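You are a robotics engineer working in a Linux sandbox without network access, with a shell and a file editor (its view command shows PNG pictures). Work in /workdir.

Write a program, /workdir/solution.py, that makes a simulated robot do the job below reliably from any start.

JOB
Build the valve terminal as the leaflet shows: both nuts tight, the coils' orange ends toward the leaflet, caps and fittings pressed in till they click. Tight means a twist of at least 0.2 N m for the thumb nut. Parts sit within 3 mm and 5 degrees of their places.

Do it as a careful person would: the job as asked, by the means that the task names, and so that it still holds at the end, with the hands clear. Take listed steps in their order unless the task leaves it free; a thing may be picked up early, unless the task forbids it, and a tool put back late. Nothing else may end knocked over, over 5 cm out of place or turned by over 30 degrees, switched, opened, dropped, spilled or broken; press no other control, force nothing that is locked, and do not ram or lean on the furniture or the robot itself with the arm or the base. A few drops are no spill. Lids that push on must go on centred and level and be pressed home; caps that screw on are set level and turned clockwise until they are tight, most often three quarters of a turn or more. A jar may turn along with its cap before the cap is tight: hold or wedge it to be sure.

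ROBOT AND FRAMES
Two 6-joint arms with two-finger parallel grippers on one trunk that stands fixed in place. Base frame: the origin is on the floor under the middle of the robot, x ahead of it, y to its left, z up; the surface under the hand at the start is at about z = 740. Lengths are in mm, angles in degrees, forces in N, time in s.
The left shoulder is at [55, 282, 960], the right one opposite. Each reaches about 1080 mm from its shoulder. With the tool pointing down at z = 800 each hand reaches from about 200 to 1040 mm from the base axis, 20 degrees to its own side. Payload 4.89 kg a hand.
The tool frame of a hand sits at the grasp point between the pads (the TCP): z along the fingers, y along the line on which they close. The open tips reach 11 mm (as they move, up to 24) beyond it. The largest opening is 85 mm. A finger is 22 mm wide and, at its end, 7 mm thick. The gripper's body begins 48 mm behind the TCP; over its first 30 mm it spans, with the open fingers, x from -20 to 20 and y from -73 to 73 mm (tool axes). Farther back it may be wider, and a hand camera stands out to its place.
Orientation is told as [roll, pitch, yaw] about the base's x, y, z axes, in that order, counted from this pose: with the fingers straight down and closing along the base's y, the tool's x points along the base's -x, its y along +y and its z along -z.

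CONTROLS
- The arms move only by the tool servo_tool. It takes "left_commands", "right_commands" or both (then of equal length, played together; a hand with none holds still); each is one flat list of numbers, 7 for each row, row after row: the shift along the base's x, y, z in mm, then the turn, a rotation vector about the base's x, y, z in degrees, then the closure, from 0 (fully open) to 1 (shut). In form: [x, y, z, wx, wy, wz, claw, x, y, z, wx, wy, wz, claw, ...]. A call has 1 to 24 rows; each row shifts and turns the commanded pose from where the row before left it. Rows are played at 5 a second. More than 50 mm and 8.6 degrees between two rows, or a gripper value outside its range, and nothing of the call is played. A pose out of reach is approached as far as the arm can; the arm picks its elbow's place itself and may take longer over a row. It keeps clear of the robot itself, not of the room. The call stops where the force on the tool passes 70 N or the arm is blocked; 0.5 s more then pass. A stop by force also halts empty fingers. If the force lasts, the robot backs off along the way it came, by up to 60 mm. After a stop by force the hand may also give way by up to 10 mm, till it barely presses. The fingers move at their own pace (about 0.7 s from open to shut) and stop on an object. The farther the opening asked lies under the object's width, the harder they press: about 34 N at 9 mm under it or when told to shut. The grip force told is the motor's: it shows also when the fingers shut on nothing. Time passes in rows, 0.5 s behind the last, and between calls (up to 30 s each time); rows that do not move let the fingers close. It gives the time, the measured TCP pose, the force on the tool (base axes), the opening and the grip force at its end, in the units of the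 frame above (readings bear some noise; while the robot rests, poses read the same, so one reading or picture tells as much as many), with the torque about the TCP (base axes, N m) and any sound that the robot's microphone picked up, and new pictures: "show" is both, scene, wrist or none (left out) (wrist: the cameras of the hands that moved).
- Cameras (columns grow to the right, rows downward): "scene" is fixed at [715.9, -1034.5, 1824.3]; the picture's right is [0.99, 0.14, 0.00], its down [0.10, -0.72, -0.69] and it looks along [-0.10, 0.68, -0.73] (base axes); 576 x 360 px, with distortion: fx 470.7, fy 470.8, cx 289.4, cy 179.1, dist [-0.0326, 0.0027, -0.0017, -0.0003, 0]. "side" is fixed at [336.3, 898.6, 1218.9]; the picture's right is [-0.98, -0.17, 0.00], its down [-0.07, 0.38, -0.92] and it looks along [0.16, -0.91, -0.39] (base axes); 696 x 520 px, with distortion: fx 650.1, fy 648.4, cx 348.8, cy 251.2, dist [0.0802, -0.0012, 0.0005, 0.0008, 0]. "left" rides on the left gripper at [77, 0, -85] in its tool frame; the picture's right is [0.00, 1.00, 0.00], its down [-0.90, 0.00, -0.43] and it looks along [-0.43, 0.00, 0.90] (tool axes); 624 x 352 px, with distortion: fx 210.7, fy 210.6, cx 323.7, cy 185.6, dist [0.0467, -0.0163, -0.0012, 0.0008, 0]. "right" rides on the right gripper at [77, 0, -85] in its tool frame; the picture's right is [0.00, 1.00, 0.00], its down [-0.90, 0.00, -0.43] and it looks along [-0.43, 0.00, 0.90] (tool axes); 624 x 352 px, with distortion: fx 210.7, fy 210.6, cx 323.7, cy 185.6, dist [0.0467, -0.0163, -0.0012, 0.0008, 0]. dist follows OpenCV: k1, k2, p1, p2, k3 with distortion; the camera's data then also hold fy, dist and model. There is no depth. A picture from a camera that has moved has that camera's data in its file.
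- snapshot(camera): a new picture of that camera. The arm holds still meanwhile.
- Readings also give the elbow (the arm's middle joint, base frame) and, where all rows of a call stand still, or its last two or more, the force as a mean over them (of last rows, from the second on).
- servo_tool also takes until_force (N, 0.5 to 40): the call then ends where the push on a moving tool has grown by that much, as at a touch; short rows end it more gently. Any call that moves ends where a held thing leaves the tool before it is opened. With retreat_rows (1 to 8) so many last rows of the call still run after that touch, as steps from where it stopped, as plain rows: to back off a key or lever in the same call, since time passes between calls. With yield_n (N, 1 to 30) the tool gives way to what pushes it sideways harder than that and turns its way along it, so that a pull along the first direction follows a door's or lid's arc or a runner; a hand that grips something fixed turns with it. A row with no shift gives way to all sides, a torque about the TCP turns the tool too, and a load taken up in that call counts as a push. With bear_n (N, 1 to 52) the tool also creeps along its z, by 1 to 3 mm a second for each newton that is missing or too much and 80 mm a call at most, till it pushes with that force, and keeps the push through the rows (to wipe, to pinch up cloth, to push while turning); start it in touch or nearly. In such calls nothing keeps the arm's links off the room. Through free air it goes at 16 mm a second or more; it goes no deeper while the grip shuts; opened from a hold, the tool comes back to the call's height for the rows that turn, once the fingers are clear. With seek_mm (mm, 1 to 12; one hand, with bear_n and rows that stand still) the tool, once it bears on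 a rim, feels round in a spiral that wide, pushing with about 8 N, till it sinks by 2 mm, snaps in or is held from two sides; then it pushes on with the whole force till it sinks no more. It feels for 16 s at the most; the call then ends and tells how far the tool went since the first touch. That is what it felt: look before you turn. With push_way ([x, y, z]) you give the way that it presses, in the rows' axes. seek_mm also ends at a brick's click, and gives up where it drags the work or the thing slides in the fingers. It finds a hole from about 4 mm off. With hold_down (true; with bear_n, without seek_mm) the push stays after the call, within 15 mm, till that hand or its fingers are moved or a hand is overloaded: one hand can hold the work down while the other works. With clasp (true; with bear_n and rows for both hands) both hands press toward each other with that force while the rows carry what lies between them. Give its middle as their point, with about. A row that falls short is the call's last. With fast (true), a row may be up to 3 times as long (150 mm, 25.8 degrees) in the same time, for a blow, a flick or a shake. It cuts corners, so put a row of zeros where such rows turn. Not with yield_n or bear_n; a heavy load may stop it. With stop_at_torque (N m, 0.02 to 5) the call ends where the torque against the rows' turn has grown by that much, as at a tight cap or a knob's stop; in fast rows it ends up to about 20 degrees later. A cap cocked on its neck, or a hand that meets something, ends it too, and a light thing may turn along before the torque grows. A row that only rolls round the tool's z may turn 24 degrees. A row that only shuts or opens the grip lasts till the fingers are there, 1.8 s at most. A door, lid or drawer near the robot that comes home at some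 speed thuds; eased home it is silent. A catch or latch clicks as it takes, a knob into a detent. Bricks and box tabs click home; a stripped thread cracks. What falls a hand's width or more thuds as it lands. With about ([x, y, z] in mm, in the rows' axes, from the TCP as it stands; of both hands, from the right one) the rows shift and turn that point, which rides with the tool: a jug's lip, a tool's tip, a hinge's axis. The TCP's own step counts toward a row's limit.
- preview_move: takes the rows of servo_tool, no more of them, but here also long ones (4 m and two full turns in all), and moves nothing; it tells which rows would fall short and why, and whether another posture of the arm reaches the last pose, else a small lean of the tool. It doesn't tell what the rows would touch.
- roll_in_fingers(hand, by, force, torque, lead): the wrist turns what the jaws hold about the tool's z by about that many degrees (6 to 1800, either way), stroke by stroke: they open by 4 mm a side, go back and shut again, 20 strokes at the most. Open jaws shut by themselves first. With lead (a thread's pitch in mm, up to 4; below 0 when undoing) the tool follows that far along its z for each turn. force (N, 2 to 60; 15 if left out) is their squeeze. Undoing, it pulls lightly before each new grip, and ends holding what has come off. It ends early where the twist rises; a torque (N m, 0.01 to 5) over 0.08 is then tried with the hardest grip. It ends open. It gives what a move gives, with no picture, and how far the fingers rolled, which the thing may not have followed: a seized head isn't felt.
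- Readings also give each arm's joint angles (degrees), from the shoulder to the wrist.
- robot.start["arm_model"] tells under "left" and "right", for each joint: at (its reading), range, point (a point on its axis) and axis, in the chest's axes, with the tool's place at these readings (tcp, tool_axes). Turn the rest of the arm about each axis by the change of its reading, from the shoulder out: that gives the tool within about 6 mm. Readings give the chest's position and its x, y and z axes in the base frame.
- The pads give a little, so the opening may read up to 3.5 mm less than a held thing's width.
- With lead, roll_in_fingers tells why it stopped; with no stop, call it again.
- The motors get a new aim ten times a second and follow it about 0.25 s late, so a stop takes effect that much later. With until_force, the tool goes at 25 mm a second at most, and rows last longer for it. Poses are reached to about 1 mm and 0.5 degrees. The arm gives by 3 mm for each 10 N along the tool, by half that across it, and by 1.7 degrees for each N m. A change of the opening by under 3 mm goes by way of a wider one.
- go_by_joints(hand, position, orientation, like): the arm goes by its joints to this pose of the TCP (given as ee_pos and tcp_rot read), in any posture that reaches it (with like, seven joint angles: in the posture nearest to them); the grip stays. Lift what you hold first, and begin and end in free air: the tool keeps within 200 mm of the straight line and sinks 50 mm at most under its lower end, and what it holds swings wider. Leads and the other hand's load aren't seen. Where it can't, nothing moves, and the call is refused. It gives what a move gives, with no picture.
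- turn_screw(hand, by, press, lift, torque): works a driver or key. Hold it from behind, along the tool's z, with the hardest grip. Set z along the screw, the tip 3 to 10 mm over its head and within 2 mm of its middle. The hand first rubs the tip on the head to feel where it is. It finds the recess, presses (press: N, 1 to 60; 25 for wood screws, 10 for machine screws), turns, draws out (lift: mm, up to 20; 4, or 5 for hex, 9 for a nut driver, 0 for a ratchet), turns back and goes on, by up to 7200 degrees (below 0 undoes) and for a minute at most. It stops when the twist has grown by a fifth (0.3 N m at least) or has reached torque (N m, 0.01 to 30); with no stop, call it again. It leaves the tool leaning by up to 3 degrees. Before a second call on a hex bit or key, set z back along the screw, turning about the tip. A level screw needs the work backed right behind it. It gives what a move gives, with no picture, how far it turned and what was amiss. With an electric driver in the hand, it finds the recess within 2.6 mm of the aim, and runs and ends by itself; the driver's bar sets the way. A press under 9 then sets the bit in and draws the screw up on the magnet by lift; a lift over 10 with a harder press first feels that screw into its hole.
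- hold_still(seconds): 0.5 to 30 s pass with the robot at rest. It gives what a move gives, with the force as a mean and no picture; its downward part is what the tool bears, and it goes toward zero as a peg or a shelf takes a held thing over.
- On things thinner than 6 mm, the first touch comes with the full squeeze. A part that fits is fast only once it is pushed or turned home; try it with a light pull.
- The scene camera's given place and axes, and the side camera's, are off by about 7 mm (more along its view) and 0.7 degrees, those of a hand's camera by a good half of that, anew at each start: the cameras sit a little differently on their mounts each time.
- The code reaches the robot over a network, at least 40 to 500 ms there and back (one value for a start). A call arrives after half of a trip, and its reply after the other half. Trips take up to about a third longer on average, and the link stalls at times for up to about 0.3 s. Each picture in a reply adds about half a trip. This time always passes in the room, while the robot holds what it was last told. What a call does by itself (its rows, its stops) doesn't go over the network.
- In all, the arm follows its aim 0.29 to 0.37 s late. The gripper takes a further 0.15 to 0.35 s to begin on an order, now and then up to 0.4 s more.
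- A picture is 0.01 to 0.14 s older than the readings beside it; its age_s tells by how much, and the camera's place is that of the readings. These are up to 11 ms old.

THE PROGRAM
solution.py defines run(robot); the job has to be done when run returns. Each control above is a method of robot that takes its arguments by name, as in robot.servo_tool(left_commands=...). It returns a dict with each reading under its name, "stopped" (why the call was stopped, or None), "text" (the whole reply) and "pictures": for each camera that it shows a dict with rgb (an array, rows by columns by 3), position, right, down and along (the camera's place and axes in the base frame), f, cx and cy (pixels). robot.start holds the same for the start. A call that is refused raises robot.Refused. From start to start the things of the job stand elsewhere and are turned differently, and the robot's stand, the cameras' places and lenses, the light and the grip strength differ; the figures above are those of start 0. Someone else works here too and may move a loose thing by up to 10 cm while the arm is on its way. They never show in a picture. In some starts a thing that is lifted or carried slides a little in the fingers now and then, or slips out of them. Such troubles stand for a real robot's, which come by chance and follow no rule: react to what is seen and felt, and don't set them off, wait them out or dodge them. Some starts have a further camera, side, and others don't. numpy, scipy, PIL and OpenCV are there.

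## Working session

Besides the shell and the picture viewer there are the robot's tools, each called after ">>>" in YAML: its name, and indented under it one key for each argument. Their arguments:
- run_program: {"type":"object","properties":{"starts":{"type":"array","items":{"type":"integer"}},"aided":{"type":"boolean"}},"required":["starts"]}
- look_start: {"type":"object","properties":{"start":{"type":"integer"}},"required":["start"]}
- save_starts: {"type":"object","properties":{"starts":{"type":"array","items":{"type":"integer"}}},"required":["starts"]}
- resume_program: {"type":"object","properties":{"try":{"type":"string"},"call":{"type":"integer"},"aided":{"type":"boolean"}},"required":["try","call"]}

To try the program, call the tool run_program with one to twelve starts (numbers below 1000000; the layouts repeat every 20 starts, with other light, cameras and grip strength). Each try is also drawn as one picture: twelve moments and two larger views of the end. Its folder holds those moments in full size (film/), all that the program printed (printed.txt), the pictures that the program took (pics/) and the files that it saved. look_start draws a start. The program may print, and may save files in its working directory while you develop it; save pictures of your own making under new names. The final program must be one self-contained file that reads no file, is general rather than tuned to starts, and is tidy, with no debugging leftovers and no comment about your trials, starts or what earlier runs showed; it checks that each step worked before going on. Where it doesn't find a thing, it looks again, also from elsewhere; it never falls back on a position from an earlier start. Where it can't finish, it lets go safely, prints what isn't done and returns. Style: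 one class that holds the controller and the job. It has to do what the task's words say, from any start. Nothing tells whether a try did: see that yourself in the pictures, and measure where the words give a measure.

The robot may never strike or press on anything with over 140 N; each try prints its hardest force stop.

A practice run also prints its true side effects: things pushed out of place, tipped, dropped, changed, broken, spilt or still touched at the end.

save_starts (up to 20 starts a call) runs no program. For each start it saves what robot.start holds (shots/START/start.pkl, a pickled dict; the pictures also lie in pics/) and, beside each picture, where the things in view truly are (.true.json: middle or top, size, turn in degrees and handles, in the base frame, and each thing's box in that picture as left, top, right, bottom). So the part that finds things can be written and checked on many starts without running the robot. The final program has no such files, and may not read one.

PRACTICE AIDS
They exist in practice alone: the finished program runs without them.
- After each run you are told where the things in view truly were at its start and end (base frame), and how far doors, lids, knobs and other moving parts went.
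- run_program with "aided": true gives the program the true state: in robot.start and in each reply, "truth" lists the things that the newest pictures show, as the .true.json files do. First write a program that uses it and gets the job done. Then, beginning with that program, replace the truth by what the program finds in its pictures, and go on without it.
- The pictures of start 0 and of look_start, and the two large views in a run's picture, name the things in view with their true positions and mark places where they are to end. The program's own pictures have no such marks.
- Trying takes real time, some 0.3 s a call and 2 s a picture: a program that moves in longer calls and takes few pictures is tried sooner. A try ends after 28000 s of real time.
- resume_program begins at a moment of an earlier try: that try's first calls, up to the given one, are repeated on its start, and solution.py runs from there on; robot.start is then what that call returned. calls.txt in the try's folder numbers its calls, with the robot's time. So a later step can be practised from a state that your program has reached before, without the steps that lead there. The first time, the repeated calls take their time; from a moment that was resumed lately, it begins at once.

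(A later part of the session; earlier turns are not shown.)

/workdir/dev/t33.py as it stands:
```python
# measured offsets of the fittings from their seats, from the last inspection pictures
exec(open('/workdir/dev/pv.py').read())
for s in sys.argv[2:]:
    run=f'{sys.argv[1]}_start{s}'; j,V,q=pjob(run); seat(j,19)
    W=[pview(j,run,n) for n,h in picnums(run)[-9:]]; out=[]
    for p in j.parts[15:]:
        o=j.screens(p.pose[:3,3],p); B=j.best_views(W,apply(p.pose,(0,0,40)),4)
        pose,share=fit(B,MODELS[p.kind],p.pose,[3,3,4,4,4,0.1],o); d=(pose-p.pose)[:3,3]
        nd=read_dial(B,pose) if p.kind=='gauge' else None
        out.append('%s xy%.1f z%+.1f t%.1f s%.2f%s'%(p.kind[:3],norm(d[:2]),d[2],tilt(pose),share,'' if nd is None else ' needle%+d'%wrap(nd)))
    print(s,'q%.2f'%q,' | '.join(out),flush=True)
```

```bash
cd /workdir; timeout 200 python3 dev/t33.py 031 408 500 503 507 510 514 > tmp/m1.txt 2>&1 & timeout 200 python3 dev/t33.py 031 515 516 519 504 509 508 > tmp/m2.txt 2>&1; wait; cat tmp/m1.txt tmp/m2.txt; cmp solution.py tmp/solution_v9_clean.py && cmp solution.py runs/031_start508/solution.py && echo same
```

```text
408 q0.81 sil xy0.4 z+1.4 t0.5 s0.70 | sil xy0.0 z+1.3 t0.1 s0.67 | gau xy0.5 z+1.4 t0.2 s0.56 needle-1 | gre xy0.2 z+1.4 t2.4 s0.57
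500 q0.84 sil xy0.6 z+1.0 t0.7 s0.69 | sil xy0.1 z+0.9 t0.2 s0.68 | gau xy0.4 z+0.4 t0.7 s0.58 needle+0 | gre xy0.3 z+0.4 t2.0 s0.59
503 q0.75 sil xy0.4 z+1.3 t0.7 s0.67 | sil xy0.1 z+1.7 t0.3 s0.67 | gau xy0.3 z+0.9 t0.6 s0.60 needle+0 | gre xy0.1 z+0.7 t0.6 s0.63
507 q0.80 sil xy0.1 z+1.6 t0.4 s0.71 | sil xy0.4 z+1.6 t0.3 s0.67 | gau xy0.3 z+0.9 t0.2 s0.59 needle+2 | gre xy0.2 z+0.9 t0.3 s0.58
510 q0.80 sil xy0.4 z+1.6 t0.7 s0.72 | sil xy0.1 z+1.4 t0.3 s0.63 | gau xy0.8 z+0.8 t1.0 s0.60 needle+0 | gre xy0.3 z+0.7 t1.7 s0.62
514 q0.80 sil xy0.4 z+1.2 t0.9 s0.70 | sil xy0.3 z+1.2 t0.2 s0.60 | gau xy0.5 z+0.1 t1.1 s0.63 needle-1 | gre xy0.1 z+0.6 t1.5 s0.60
515 q0.83 sil xy0.4 z+1.2 t0.7 s0.68 | sil xy0.1 z+1.8 t0.1 s0.66 | gau xy1.0 z+1.0 t1.1 s0.61 needle-48 | gre xy0.5 z+0.9 t0.8 s0.59
516 q0.69 sil xy0.3 z+1.2 t0.7 s0.70 | sil xy0.6 z+1.3 t0.3 s0.69 | gau xy0.6 z+1.0 t0.5 s0.58 needle-2 | gre xy0.4 z+0.9 t0.4 s0.62
519 q0.79 sil xy0.3 z+1.1 t0.4 s0.68 | sil xy0.3 z+0.9 t0.4 s0.66 | gau xy0.7 z+1.0 t1.1 s0.55 needle+0 | gre xy0.4 z+0.3 t0.9 s0.56
504 q0.81 sil xy0.5 z+1.3 t1.0 s0.69 | sil xy0.1 z+1.1 t0.2 s0.65 | gau xy0.9 z+1.0 t1.3 s0.63 needle+0 | gre xy0.1 z+1.0 t1.8 s0.61
509 q0.73 sil xy0.1 z+1.4 t0.3 s0.63 | sil xy0.2 z+1.4 t0.3 s0.65 | gau xy0.4 z+0.8 t0.6 s0.58 needle+1 | gre xy0.2 z+0.3 t0.3 s0.60
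508 q0.85 sil xy0.4 z+1.3 t0.7 s0.62 | sil xy0.1 z+1.3 t0.2 s0.62 | gau xy0.7 z+0.9 t0.7 s0.59 needle+0 | gre xy0.3 z+1.0 t1.8 s0.58
same
```

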